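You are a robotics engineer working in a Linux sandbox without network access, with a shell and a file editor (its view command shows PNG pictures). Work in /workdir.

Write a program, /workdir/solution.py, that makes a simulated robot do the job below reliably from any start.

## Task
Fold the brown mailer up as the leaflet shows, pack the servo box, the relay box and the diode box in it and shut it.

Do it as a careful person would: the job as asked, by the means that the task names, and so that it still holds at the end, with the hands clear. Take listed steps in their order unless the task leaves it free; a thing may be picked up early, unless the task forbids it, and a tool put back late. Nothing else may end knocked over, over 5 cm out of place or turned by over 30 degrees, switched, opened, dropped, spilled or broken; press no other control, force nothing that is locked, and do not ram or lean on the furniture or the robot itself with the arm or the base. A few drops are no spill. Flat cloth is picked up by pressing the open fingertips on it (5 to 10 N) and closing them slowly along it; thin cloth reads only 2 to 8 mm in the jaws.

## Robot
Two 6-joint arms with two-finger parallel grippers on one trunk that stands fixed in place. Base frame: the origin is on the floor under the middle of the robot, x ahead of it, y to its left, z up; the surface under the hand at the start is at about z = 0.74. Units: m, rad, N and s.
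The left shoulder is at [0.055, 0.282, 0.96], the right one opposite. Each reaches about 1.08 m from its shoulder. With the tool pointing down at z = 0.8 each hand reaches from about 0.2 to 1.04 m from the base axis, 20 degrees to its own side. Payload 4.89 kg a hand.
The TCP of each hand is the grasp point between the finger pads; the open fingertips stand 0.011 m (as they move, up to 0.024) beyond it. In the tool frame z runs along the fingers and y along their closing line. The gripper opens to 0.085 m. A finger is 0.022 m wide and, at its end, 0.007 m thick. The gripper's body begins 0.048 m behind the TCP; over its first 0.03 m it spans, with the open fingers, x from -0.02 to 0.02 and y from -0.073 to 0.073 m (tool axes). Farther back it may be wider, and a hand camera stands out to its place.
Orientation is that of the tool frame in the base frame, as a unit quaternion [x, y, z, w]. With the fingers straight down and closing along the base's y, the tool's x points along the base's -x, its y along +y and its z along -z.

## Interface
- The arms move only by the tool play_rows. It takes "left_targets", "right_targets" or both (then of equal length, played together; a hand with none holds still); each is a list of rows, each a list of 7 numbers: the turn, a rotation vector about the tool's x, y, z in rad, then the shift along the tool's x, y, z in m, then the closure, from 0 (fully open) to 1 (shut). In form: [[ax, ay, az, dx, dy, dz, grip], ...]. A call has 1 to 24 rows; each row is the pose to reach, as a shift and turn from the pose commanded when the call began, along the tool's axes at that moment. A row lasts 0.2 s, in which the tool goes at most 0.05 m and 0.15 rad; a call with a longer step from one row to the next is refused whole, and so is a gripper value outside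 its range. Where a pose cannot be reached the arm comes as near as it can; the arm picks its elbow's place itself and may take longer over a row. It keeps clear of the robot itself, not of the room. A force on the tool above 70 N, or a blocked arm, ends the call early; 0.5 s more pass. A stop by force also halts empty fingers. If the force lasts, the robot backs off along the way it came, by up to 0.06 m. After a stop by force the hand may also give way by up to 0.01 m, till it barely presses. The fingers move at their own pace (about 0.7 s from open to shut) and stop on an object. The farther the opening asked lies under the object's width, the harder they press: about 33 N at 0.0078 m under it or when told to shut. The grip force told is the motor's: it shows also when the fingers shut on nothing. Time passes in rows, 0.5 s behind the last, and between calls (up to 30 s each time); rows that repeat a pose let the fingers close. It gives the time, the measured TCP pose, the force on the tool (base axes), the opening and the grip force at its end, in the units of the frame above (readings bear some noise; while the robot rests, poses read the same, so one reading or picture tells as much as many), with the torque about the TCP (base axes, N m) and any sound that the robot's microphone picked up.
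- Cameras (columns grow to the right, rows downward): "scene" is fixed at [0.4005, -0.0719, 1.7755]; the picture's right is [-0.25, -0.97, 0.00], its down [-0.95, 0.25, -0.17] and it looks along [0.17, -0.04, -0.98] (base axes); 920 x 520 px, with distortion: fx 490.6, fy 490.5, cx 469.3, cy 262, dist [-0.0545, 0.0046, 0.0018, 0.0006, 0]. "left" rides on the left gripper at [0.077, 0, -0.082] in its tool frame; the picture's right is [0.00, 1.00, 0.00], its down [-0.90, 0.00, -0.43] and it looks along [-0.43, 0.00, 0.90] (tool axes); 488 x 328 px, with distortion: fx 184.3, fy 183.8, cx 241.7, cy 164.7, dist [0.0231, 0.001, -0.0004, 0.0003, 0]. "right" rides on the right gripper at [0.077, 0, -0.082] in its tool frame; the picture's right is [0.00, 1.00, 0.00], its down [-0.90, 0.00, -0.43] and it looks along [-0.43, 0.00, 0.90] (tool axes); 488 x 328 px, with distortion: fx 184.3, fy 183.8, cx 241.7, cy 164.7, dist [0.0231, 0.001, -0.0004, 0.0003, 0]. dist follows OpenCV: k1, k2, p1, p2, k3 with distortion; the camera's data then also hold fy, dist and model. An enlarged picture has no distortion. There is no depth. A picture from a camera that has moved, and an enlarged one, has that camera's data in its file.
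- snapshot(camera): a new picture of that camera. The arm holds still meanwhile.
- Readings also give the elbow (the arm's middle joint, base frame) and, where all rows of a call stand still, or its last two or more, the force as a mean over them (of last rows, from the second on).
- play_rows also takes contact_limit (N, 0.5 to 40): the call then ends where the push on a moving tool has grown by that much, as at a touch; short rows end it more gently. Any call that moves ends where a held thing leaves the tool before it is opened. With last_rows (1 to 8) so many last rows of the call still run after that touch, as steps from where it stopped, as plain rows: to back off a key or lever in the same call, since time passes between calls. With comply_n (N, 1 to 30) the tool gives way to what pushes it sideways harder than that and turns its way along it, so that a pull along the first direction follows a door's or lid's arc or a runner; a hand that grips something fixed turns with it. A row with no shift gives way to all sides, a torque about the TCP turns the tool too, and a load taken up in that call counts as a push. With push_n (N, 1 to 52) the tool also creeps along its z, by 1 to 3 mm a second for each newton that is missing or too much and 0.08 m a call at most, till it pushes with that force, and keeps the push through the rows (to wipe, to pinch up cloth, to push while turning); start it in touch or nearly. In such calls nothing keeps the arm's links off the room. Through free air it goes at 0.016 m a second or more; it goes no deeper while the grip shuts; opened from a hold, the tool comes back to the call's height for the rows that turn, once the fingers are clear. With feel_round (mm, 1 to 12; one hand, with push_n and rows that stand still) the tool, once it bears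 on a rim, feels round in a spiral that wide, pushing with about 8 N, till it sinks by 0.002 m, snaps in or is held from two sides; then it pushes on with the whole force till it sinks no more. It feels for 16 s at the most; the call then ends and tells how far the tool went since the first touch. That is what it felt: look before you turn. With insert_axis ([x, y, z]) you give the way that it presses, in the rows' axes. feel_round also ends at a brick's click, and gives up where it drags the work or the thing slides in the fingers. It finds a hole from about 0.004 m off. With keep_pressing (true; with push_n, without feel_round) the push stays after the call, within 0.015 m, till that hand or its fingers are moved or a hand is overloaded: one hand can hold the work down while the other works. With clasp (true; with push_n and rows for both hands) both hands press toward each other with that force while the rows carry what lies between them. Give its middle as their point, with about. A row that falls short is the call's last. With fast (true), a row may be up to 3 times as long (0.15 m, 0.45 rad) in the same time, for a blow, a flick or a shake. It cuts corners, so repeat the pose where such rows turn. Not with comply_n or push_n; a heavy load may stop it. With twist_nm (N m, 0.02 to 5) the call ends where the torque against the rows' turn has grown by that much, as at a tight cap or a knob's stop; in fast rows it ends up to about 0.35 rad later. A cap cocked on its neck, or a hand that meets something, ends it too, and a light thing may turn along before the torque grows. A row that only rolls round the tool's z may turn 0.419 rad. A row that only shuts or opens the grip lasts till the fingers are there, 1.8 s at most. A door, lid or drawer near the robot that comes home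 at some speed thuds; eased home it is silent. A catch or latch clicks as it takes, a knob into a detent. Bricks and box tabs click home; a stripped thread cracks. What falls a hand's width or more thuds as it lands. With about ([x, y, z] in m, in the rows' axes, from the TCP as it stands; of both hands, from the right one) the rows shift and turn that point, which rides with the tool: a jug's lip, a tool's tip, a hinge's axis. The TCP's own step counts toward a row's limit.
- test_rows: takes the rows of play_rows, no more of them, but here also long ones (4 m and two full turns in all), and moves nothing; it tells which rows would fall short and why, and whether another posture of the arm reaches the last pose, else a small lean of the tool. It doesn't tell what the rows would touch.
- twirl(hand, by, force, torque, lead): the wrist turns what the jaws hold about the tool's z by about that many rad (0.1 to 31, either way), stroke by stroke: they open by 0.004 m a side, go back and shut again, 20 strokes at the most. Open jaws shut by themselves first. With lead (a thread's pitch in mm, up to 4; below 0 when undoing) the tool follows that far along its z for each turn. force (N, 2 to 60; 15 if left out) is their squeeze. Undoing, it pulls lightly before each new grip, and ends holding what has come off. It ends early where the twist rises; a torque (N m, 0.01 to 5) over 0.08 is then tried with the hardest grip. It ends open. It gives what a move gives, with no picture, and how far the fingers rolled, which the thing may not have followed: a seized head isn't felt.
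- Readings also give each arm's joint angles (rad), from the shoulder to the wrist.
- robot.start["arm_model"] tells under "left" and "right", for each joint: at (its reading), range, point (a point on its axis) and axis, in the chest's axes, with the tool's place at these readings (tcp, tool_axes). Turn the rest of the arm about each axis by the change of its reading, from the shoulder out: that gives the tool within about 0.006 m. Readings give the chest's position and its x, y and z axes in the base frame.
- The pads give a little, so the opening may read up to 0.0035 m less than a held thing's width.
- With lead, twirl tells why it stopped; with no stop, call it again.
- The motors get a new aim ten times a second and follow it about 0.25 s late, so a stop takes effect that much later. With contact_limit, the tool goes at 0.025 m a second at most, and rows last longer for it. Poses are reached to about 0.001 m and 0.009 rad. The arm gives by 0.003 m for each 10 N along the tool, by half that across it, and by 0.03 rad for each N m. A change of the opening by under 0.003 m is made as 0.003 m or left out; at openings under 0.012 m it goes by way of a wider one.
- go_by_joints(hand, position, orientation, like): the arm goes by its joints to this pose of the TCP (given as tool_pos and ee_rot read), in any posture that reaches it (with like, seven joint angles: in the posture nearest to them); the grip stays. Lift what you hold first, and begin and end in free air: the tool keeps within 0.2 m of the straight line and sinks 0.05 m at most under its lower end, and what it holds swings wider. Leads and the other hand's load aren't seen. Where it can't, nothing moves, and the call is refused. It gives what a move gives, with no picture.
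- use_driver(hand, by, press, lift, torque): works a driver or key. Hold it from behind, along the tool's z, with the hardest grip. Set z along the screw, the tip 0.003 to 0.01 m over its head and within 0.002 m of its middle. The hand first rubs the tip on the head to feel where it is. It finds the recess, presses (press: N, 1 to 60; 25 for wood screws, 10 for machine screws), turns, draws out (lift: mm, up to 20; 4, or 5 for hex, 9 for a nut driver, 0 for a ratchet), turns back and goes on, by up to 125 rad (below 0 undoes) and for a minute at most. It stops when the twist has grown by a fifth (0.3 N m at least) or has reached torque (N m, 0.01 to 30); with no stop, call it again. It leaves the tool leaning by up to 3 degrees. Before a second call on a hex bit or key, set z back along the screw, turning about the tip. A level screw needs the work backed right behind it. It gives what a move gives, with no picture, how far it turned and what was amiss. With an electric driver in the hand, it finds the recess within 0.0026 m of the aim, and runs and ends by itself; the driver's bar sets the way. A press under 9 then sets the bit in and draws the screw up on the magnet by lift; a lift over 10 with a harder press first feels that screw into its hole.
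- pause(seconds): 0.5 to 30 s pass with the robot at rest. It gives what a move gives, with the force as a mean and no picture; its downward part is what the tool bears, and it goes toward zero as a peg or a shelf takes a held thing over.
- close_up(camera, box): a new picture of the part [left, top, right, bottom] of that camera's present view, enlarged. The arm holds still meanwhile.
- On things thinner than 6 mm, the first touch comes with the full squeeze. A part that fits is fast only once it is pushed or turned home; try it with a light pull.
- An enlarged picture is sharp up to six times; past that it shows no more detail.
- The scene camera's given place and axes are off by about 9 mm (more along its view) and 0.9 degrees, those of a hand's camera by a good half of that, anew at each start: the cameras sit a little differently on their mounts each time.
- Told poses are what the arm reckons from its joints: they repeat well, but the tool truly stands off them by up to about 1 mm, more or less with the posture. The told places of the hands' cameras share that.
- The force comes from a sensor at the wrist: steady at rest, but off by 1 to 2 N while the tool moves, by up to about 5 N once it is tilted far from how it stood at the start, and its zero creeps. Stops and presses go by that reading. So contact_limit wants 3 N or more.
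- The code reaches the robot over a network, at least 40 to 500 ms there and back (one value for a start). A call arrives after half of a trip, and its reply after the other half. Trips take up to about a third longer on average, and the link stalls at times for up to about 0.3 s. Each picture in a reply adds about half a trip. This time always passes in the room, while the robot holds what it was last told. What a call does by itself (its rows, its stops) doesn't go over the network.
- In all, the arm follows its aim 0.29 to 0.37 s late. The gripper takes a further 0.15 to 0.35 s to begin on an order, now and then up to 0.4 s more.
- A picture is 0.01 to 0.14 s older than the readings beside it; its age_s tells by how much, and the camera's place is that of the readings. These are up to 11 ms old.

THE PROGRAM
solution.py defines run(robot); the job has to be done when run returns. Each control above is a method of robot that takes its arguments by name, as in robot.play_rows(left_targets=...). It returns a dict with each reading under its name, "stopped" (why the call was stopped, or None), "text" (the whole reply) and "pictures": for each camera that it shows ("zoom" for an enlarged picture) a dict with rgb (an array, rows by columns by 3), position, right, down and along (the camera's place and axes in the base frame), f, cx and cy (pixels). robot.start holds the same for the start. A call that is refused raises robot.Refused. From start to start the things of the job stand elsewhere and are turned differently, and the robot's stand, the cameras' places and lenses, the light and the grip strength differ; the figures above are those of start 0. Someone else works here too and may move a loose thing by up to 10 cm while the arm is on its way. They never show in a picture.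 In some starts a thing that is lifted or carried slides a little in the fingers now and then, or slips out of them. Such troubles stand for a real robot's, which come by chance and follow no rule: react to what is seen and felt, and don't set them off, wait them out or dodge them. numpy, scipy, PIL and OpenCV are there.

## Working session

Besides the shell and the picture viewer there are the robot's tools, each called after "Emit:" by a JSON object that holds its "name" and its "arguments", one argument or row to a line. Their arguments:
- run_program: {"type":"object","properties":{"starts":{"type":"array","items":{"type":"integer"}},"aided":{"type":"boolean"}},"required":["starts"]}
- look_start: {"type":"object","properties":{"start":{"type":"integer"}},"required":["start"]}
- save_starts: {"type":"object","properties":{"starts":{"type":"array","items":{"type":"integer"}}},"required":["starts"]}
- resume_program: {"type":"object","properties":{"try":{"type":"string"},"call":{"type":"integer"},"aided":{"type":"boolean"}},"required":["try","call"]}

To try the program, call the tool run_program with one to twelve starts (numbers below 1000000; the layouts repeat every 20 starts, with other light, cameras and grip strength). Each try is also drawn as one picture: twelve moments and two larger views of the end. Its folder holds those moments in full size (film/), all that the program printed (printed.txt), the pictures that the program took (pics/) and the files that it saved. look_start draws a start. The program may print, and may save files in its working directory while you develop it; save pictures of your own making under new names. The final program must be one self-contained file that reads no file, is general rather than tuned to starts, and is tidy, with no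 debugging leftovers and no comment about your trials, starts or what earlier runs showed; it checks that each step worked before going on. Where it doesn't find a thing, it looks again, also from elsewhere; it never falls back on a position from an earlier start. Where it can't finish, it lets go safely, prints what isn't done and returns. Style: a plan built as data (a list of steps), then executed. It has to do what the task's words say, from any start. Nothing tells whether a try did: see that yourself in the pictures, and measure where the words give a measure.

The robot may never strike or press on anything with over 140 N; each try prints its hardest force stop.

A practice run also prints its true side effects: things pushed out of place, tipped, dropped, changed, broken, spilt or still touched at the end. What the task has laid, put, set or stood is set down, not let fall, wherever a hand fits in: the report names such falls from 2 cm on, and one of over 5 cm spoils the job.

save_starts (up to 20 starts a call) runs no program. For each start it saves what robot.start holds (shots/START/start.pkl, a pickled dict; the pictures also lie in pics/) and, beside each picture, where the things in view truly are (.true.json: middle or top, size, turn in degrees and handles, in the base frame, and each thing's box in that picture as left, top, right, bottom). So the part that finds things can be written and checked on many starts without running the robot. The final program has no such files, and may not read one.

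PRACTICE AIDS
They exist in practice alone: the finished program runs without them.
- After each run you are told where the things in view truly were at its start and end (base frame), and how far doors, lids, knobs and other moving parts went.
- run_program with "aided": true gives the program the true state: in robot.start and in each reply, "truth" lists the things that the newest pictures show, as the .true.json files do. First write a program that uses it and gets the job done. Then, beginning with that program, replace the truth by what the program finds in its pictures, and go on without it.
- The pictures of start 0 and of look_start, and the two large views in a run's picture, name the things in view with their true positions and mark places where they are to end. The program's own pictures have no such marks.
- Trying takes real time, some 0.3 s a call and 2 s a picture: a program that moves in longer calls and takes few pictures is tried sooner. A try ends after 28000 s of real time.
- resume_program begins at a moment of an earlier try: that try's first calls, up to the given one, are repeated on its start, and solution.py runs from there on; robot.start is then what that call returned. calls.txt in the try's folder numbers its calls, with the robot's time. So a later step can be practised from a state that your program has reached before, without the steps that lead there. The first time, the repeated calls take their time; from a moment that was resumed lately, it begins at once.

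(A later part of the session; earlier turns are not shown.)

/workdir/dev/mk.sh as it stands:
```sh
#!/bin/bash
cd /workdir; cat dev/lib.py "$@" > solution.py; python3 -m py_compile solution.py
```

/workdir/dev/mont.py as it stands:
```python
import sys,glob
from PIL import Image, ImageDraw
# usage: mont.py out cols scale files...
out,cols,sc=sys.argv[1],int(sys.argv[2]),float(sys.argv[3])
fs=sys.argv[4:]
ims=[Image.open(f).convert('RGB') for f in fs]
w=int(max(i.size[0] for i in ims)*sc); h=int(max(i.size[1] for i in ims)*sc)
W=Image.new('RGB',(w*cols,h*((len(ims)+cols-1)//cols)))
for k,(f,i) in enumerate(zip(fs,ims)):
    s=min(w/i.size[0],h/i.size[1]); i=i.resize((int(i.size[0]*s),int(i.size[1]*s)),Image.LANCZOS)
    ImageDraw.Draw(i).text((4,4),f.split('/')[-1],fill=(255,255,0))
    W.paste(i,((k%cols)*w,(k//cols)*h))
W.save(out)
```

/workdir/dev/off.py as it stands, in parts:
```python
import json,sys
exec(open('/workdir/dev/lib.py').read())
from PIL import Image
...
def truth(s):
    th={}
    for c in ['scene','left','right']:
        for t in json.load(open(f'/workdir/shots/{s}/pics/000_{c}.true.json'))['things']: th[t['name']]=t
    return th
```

View /workdir/runs/013_start2/film.png

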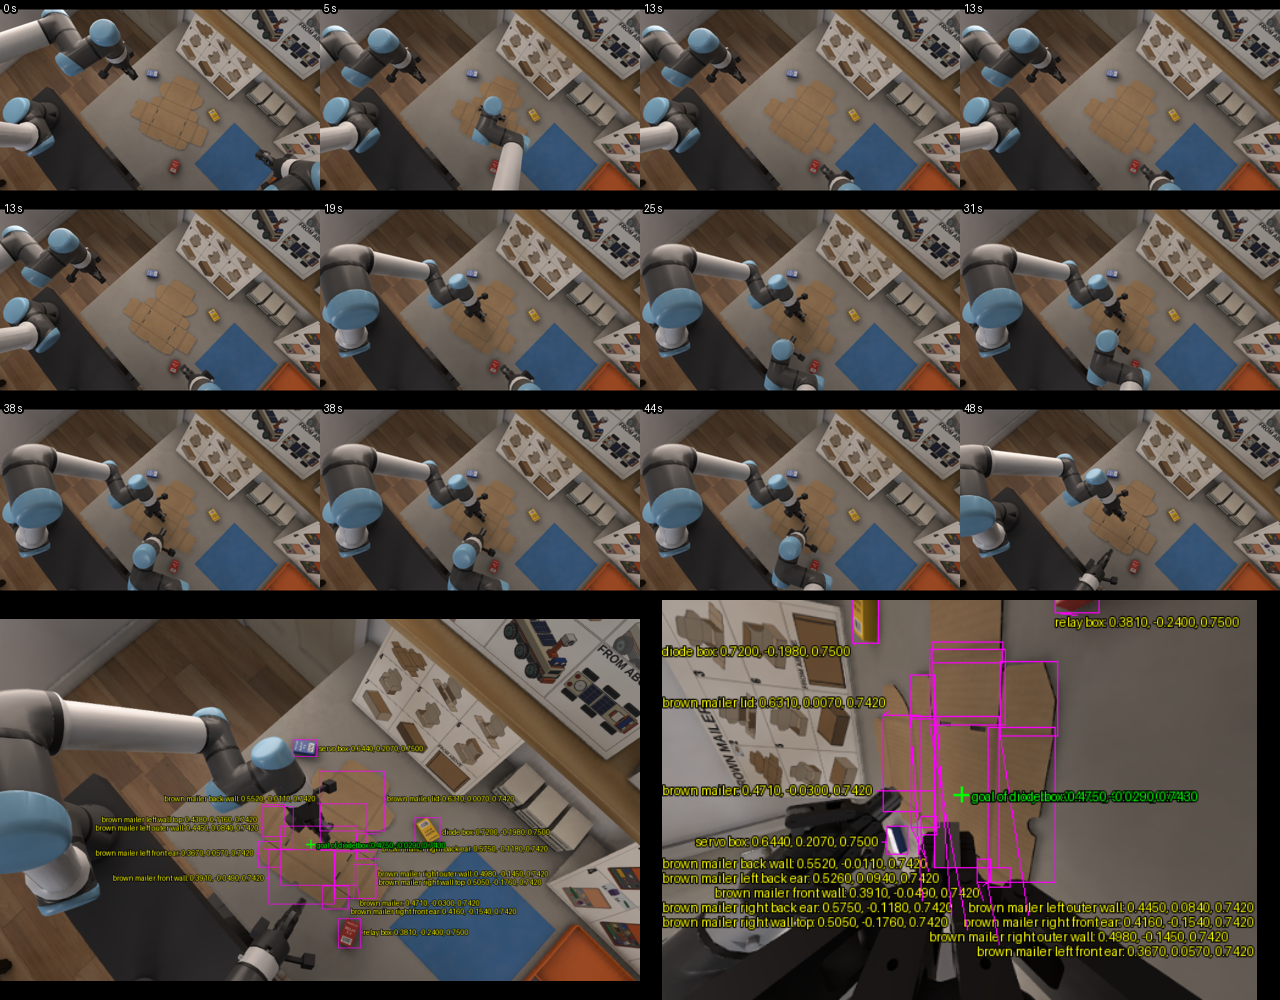

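```bash
cd /workdir; ls runs/012_start3/pics | tr '\n' ' '; python3 dev/mont.py v/a.png 3 1.0 $(ls runs/012_start3/pics/*zoom*.png | head -6)
```

```text
048_left.json 048_left.png 051_left.json 051_left.png 054_left.json 054_left.png 056_left.json 056_left.png 058_left.json 058_left.png 061_left.json 061_left.png 063_left.json 063_left.png 066_left.json 066_left.png ls: cannot access 'runs/012_start3/pics/*zoom*.png': No such file or directory
Traceback (most recent call last):
  File "/workdir/dev/mont.py", line 7, in <module>
    w=int(max(i.size[0] for i in ims)*sc); h=int(max(i.size[1] for i in ims)*sc)
          ~~~^^^^^^^^^^^^^^^^^^^^^^^^
ValueError: max() iterable argument is empty
```

View /workdir/v/a.png

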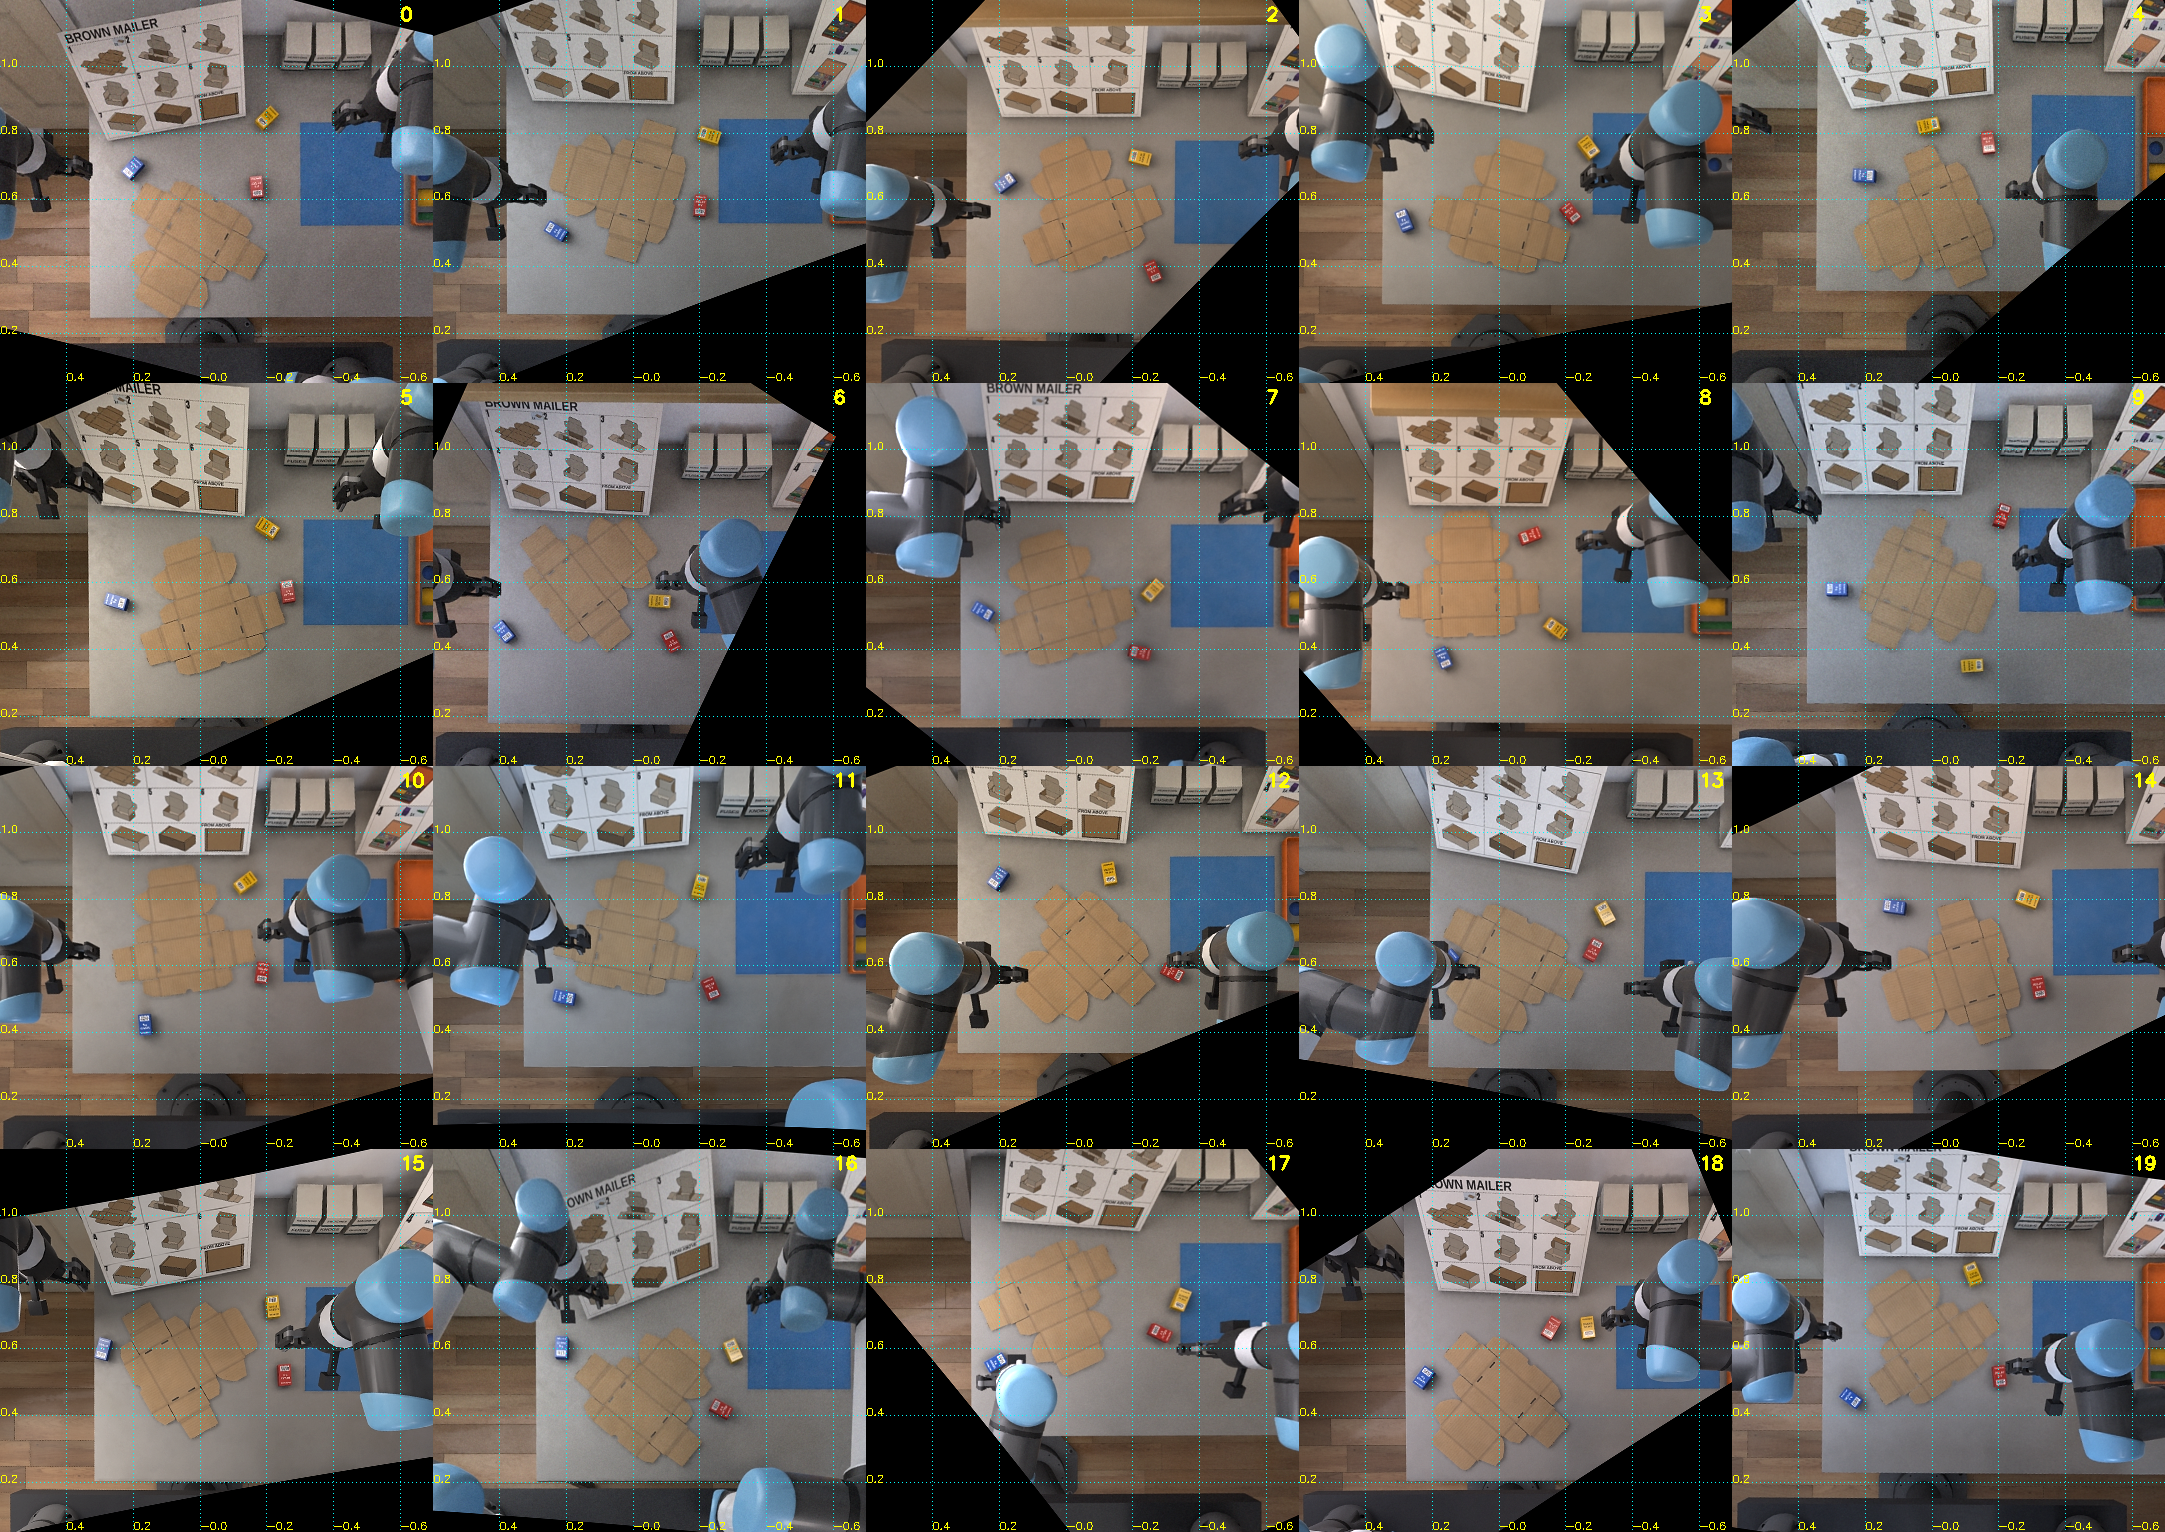

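```bash
cd /workdir; cp v/a.png v/layouts.png; for d in runs/*; do echo $d $(ls $d/pics | grep -c zoom); done; grep -l "level at the right hand" runs/*/solution.py; d=$(dirname $(grep -l "level at the right hand" runs/*/solution.py | head -1)); python3 dev/mont.py v/a.png 3 1.0 $(ls $d/pics/*zoom*.png | head -6)
```

```text
runs/002_start13 12
runs/003_start8 6
runs/004_start3 0
runs/005_start3 12
runs/006_start3 0
runs/007_start3 0
runs/008_start3 0
runs/009_start3 0
runs/010_start3 0
runs/011_start3 0
runs/012_start3 0
runs/013_start2 0
runs/005_start3/solution.py
```

View /workdir/v/a.png

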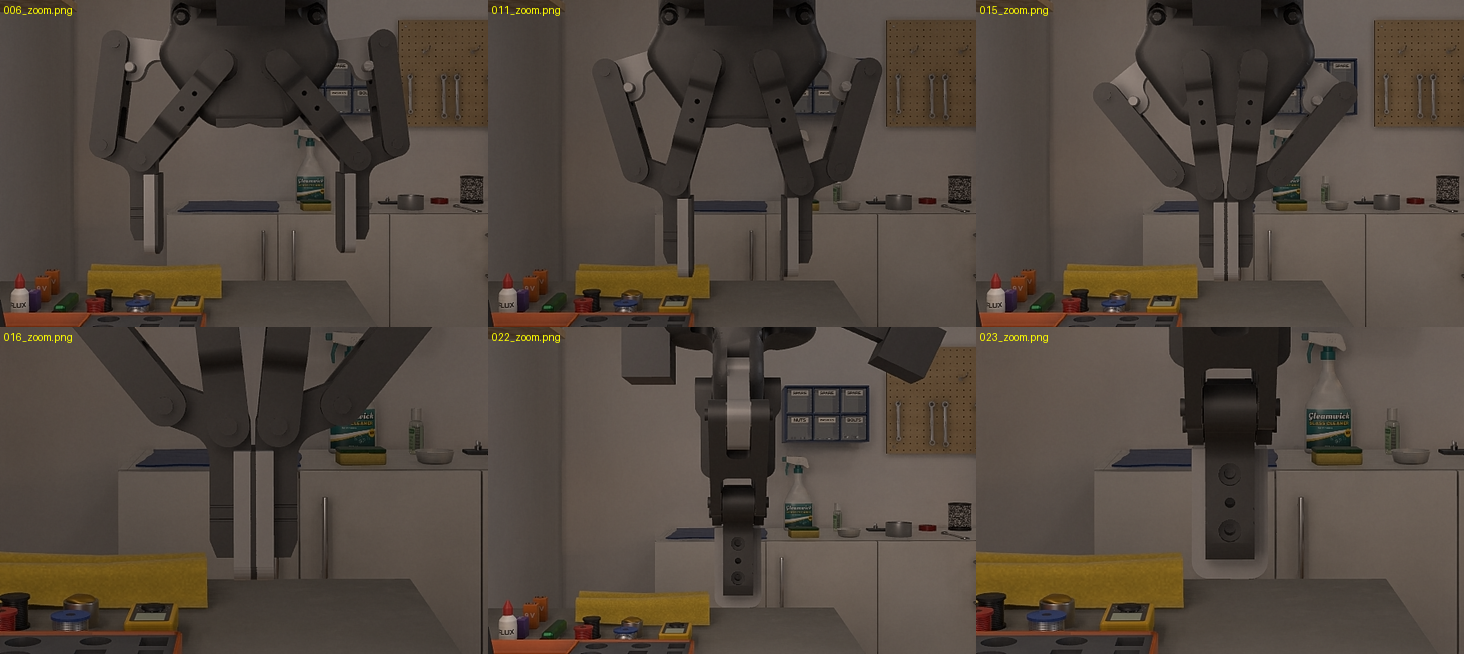

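```bash
cd /workdir; cp dev/lib.py dev/lib_old.py; sed -i 's#/workdir/dev/lib.py#/workdir/dev/lib_old.py#' dev/off.py
cat > dev/lib.py <<'EOF'
import numpy as np, cv2, time, pickle
from scipy.spatial.transform import Rotation as Rot
np.set_printoptions(precision=4, suppress=True, linewidth=200)
A=lambda *v: np.array(v,float)
X,Y,Z=np.eye(3)
TABLE=740.
def rz(d): return Rot.from_euler('z',d,degrees=True).as_matrix()
def ry(d): return Rot.from_euler('y',d,degrees=True).as_matrix()
def rx(d): return Rot.from_euler('x',d,degrees=True).as_matrix()
def rot(ax,d): return Rot.from_rotvec(unit(ax)*np.radians(d)).as_matrix()
def sin(d): return np.sin(np.radians(d))
def cos(d): return np.cos(np.radians(d))
def wrap(a,n=360): return (a+n/2)%n-n/2
def unit(v):
    v=np.array(v,float); return v/np.linalg.norm(v)
def frame(z,y=None,x=None):
    z=unit(z)
    if y is not None:
        y=np.array(y,float); y=unit(y-z*(y@z)); x=np.cross(y,z)
    else:
        x=np.array(x,float); x=unit(x-z*(x@z)); y=np.cross(z,x)
    return np.c_[x,y,z]
def tool(lx=0,ly=0,cam=(0,-1)):
    return frame(-A(np.tan(np.radians(lx)),np.tan(np.radians(ly)),1),x=(*cam,0))
DOWN=tool(cam=(-1,0))
HANDS=('left','right')
def other(h): return 'left' if h=='right' else 'right'
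def tipz(w): return 24.3-57.2+np.sqrt(57.2**2-(w/2-6.2)**2)
def hand_points(w):
    t=tipz(w); h=w/2; pts=[]
    def box(x0,x1,y0,y1,z0,z1,st=8):
        g=np.meshgrid(*[np.linspace(a,b,max(2,int(abs(b-a)/st)+1)) for a,b in ((x0,x1),(y0,y1),(z0,z1))]); pts.append(np.stack(g,-1).reshape(-1,3))
    for s in (1,-1):
        box(-11,11,s*h,s*(h+7),t-37,t); box(-7,7,s*(h+6),s*(h+13),t-45,t-6); box(-14,14,s*h,s*(h+31),t-58,t-44)
        for f in np.linspace(0,1,6):
            y=(h+31)*(1-f)+f*(64+w*.1); z=(t-51)*(1-f)+f*(-66-w*.26); box(-16,16,s*(y-12),s*y,z-5,z+5)
    box(-20,20,-43,43,-110,-52); box(-56,-31,-17,17,-140,-82); box(62,100,-17,17,-115,-80)
    for z in range(-290,-100,12):
        a=np.linspace(0,2*np.pi,24); r=40 if z>-170 else 48; pts.append(np.c_[r*np.cos(a),r*np.sin(a),np.full(24,z)])
    return np.vstack(pts)
def clearance(pl,pr):
    from scipy.spatial import cKDTree
    P=[p+hand_points(w)@R.T for p,R,w in (pl,pr)]
    return cKDTree(P[0]).query(P[1])[0].min()
class Bot:
    """poses: (tcp mm, R, opening mm) in the base frame"""
    def __init__(s,robot):
        s.r=robot; s.cmd={}; s.meas={}; s.n=0; s.truth={}; s.fresh=set(); s.unsure=set(); s.take(robot.start)
        for h in HANDS:
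            p,R,w=s.meas[h]; s.cmd[h]=(p,R,0. if w<3 else min(w,85.))
    def take(s,rep):
        if 'left_tool_pos' in rep:
            s.last=rep
            for h in HANDS: s.meas[h]=(np.array(rep[h+'_tool_pos'],float)*1000,Rot.from_quat(rep[h+'_ee_rot']).as_matrix(),rep[h+'_gripper_width']*1000)
        tr=rep.get('truth')
        if tr and rep.get('pictures'):
            if isinstance(tr,dict): tr=tr.get('things',tr)
            s.fresh=set()
            for t in tr: n=t['name'].replace('brown mailer ',''); s.truth[n]=t; s.fresh.add(n)
        return rep
    def call(s,name,**k):
        s.n+=1; rep=s.take(getattr(s.r,name)(**k))
        extra=[l for l in rep['text'].split('\n') if l.strip() and not l.startswith(('left_','right_','t:','chest'))]
        if extra and name not in('snapshot','close_up'): print('   note',s.n,str(extra)[:300])
        if rep.get('stopped'): print('   STOP',s.n,rep['stopped'])
        return rep
    def rows(s,h,poses):
        p0,R0,_=s.cmd[h]
        return [[*map(float,Rot.from_matrix(R0.T@R).as_rotvec()),*map(float,R0.T@(p-p0)/1000),float(np.clip(1-w/85,0,1))] for p,R,w in poses]
    def dense(s,paths,step,turn):
        n=max(len(v) for v in paths.values()); out={h:[] for h in paths}; cur={h:s.cmd[h] for h in paths}
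        for i in range(n):
            nxt={h:v[min(i,len(v)-1)] for h,v in paths.items()}
            rv={h:Rot.from_matrix(cur[h][1].T@nxt[h][1]).as_rotvec() for h in paths}
            m=int(np.ceil(max(max(1,np.linalg.norm(nxt[h][0]-cur[h][0])/step,np.linalg.norm(rv[h])/turn) for h in paths)-1e-9))
            for h in paths:
                for f in np.arange(1,m+1)/m:
                    out[h].append((cur[h][0]+(nxt[h][0]-cur[h][0])*f,cur[h][1]@Rot.from_rotvec(rv[h]*f).as_matrix(),cur[h][2]+(nxt[h][2]-cur[h][2])*f))
            cur=nxt
        return out
    def go(s,paths,step=45,turn=.145,free=False,**opt):
        d=s.dense(paths,step,turn); n=len(next(iter(d.values())))
        cl=min(clearance(*[d[h][i] if h in d else s.cmd[h] for h in HANDS]) for i in sorted({*range(0,n,3),n-1}))
        if cl<12: print('   TIGHT',s.n+1,round(cl))
        for i in range(0,n,24):
            rep=s.call('play_rows',**{h+'_targets':s.rows(h,d[h][i:i+24]) for h in d},**opt)
            for h in d:
                s.cmd[h]=d[h][i:i+24][-1]; off=s.meas[h][0]-s.cmd[h][0]
                if rep['stopped'] or 'push_n' in opt or 'comply_n' in opt or np.linalg.norm(off)>15:
                    if np.linalg.norm(off)>15: print('   SHORT',s.n,h,off.round(1))
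                    s.cmd[h]=(*s.meas[h][:2],s.cmd[h][2]); s.unsure.add(h)
            if rep['stopped']: break
        if free:
            for h in d:
                off=s.meas[h][0]-s.cmd[h][0]
                if h not in s.unsure and np.linalg.norm(off)>.6: print('   drift',s.n,h,off.round(2))
                s.cmd[h]=(*s.meas[h][:2],s.cmd[h][2]); s.unsure.discard(h)
        return rep
    def snap(s,c='scene'): return s.call('snapshot',camera=c)['pictures'][c]
    def zoom(s,c,box): return s.call('close_up',camera=c,box=[int(b) for b in box])['pictures']['zoom']
    def F(s,h): return np.array(s.last[h+'_ft_force'])
    def angles(s):
        return ' '.join(f"{''.join(w[0] for w in n.split()).upper() if n!='lid' else 'LID'}={t['now']:.0f}" for n,t in sorted(s.truth.items()) if 'now' in t and n in s.fresh and abs(t['now'])>=1)
def project(pic,P):
    P=np.atleast_2d(P)/1000-np.array(pic['position'])
    z=P@np.array(pic['along']); x=P@np.array(pic['right'])/z; y=P@np.array(pic['down'])/z
    if 'dist' in pic:
        k1,k2,p1,p2,k3=pic['dist']; r2=x*x+y*y; d=1+k1*r2+k2*r2**2+k3*r2**3
        x,y=x*d+2*p1*x*y+p2*(r2+2*x*x),y*d+p1*(r2+2*y*y)+2*p2*x*y
    return np.c_[x*pic['f']+pic['cx'],y*pic.get('fy',pic['f'])+pic['cy']]
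def pose(tip,R,w=0.): return (np.array(tip,float)-R[:,2]*tipz(w),R,float(w))
def raised(q,d): return (q[0]+Z*d,q[1],q[2])
def jaws(q,w): return (q[0],q[1],float(w))
PIV={'front wall':(0,-54),'back wall':(0,54),'left outer wall':(-88,0),'right outer wall':(88,0)}
FLAT={'lid':(0,112),'tuck flap':(0,216.6),'left inner wall':(-153.3,0),'right inner wall':(153.3,0),'left wall top':(-146.4,0),'right wall top':(146.4,0)}
class Job:
    def __init__(s,robot):
        s.b=Bot(robot); s.floor={h:0. for h in HANDS}
        if 'brown mailer' not in s.b.truth: s.b.snap('scene')
        s.sync()
    def sync(s):
        T=s.b.truth; m=T['brown mailer']; src=[(0,0)]; dst=[m['centre'][:2]]
        for n,p in {**PIV,**FLAT}.items():
            if n in s.b.fresh and (n in PIV or T[n]['pivot'][2]<.743): src.append(p); dst.append(T[n]['pivot'][:2])
        src=np.array(src,float); dst=np.array(dst)*1000; a=src-src.mean(0); b=dst-dst.mean(0)
        yaw=np.degrees(np.arctan2((a[:,0]*b[:,1]-a[:,1]*b[:,0]).sum(),(a*b).sum()))
        s.yaw=m['yaw']+np.clip(wrap(yaw-m['yaw']),-.5,.5) if len(src)>1 else m['yaw']; s.M=rz(s.yaw)
        s.c=A(*(dst.mean(0)-s.M[:2,:2]@src.mean(0)),TABLE); s.tilt=m['tilt']
    def look(s,tag='',cams=('scene',)):
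        for c in cams:
            s.b.snap(c); s.sync(); print('LOOK',tag,s.b.n,s.b.last['t'],c,s.b.angles(),s.c[:2].round(1),round(s.yaw,1),s.tilt)
    def at(s,P,R,w=0): return pose(s.c+s.M@np.array(P,float),s.M@R,w)
    def tip(s,h):
        p,R,w=s.b.meas[h]; return s.M.T@(p+R[:,2]*tipz(min(w,85))-s.c)
    def F(s,h): return s.M.T@s.b.F(h)
    def rep(s,tag,h): print('  ',tag,s.b.n,s.b.last['t'],'tip',s.tip(h).round(1),'F',s.F(h).round(1),'oth',s.F(other(h)).round(1),'w',round(s.b.meas[h][2],1))
    def go(s,h,path,**k): return s.b.go({h:path},**k)
    def hold(s,h,P,R,w=0,force=25,up=60):
        P=np.array(P,float); lift=11*abs(R[2,0])+(7+w/2)*abs(R[2,1])
        s.go(h,[s.at(P+Z*up,R,w),s.at(P+Z*(lift+3),R,w)])
        s.go(h,[s.b.cmd[h]]*4,push_n=force,keep_pressing=True,insert_axis=list(map(float,s.b.cmd[h][1].T@-Z))); s.rep('hold',h)
    def up(s,h,d=80): s.go(h,[raised(s.b.cmd[h],d)],free=True)
    def away(s,*hs):
        s.b.go({h:[(A(*s.b.cmd[h][0][:2],max(s.b.cmd[h][0][2],930)),*s.b.cmd[h][1:]),(A(430,330 if h=='left' else -330,1000),DOWN,s.b.cmd[h][2])] for h in hs},free=True)
EOF
cat > dev/s1.py <<'EOF'
def park(j,name,spot,h='right'):
    b=j.b; t=b.truth[name]; c=np.array(t['centre'])*1000; R=rz(wrap(t['yaw']-90,180))@DOWN
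    g=pose(A(c[0],c[1],c[2]-6),R,38)
    j.go(h,[raised(jaws(g,65),120),jaws(g,65)]); j.go(h,[jaws(g,28)]); print(name,b.meas[h][2])
    q=pose(A(*spot,TABLE+5),DOWN,38)
    j.go(h,[raised(jaws(g,28),40),raised(jaws(q,28),40),jaws(q,28)]); j.go(h,[jaws(q,55)]); j.go(h,[raised(jaws(q,55),100)],free=True)
GRIPS=[(180,0),(-180,0),(0,-85),(0,240),(100,165),(-100,165),(108,80),(-108,80),(108,-80),(-108,-80),(0,165),(118,0),(-118,0)]
def slide(j,goal,yaw,force=6,step=20):
    b=j.b; turn=wrap(yaw-j.yaw); n=max(1,np.ceil(abs(turn)/75)); y1=j.yaw+turn/n
    mid=A(0,55,0); m0=j.c+j.M@mid; m1=A(*goal,TABLE)+rz(yaw)@mid
    def where(P,f): return m0+(m1-m0)*f+rz(j.yaw+turn/n*f)@(A(*P,0)-mid)
    def score(P,Q): return min(min((where(P,f)-where(Q,f))[1],260) for f in (0,.5,1))-.3*np.linalg.norm((A(*P,0)+A(*Q,0))/2-mid)
    P,Q=max(((P,Q) for P in GRIPS for Q in GRIPS),key=lambda pq:score(*pq)); pts=dict(left=P,right=Q); print('slide',P,Q,turn/n)
    Rs=dict(left=tool(0,12,cam=(-1,0)),right=tool(0,-12,cam=(-1,0))); z={h:2.8+1.5 for h in HANDS}
    at=lambda h,f,dz=0: pose(where(pts[h],f)+Z*(z[h]+dz),Rs[h])
    b.go({h:[at(h,0,100),at(h,0,6)] for h in HANDS},free=True); F0={h:b.F(h)[2] for h in HANDS}
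    for h in HANDS: z[h]-=1.5
    for k in range(3):
        b.go({h:[at(h,0)]*2 for h in HANDS},step=5); miss={h:force-(b.F(h)[2]-F0[h]) for h in HANDS}; print('  press',miss,[j.tip(h)[2].round(2) for h in HANDS],z)
        for h in HANDS: z[h]-=.28*miss[h]
        if max(map(abs,miss.values()))<3: break
    b.go({h:[at(h,f) for f in np.linspace(0,1,5)] for h in HANDS},step=step); print('  F',b.F('left'),b.F('right'),F0)
    b.go({h:[at(h,1,6),at(h,1,150)] for h in HANDS},free=True)
    print('  want',(m1-rz(y1)@mid).round(1),round(y1,1))
def prepare(j,goal=(430,0)):
    j.away('left','right'); j.look('start')
    for k,n in enumerate(('relay box','diode box','servo box')): park(j,n,(430,-380-100*k))
    for k in range(5):
        slide(j,goal,-90); j.look('slid',['left'])
        if abs(wrap(j.yaw+90))<4 and np.linalg.norm(j.c[:2]-goal)<12: break
EOF
cat > dev/e5.py <<'EOF'
def run(robot):
    j=Job(robot); prepare(j)
EOF
dev/mk.sh dev/s1.py dev/e5.py
```

```text
(no output)
```

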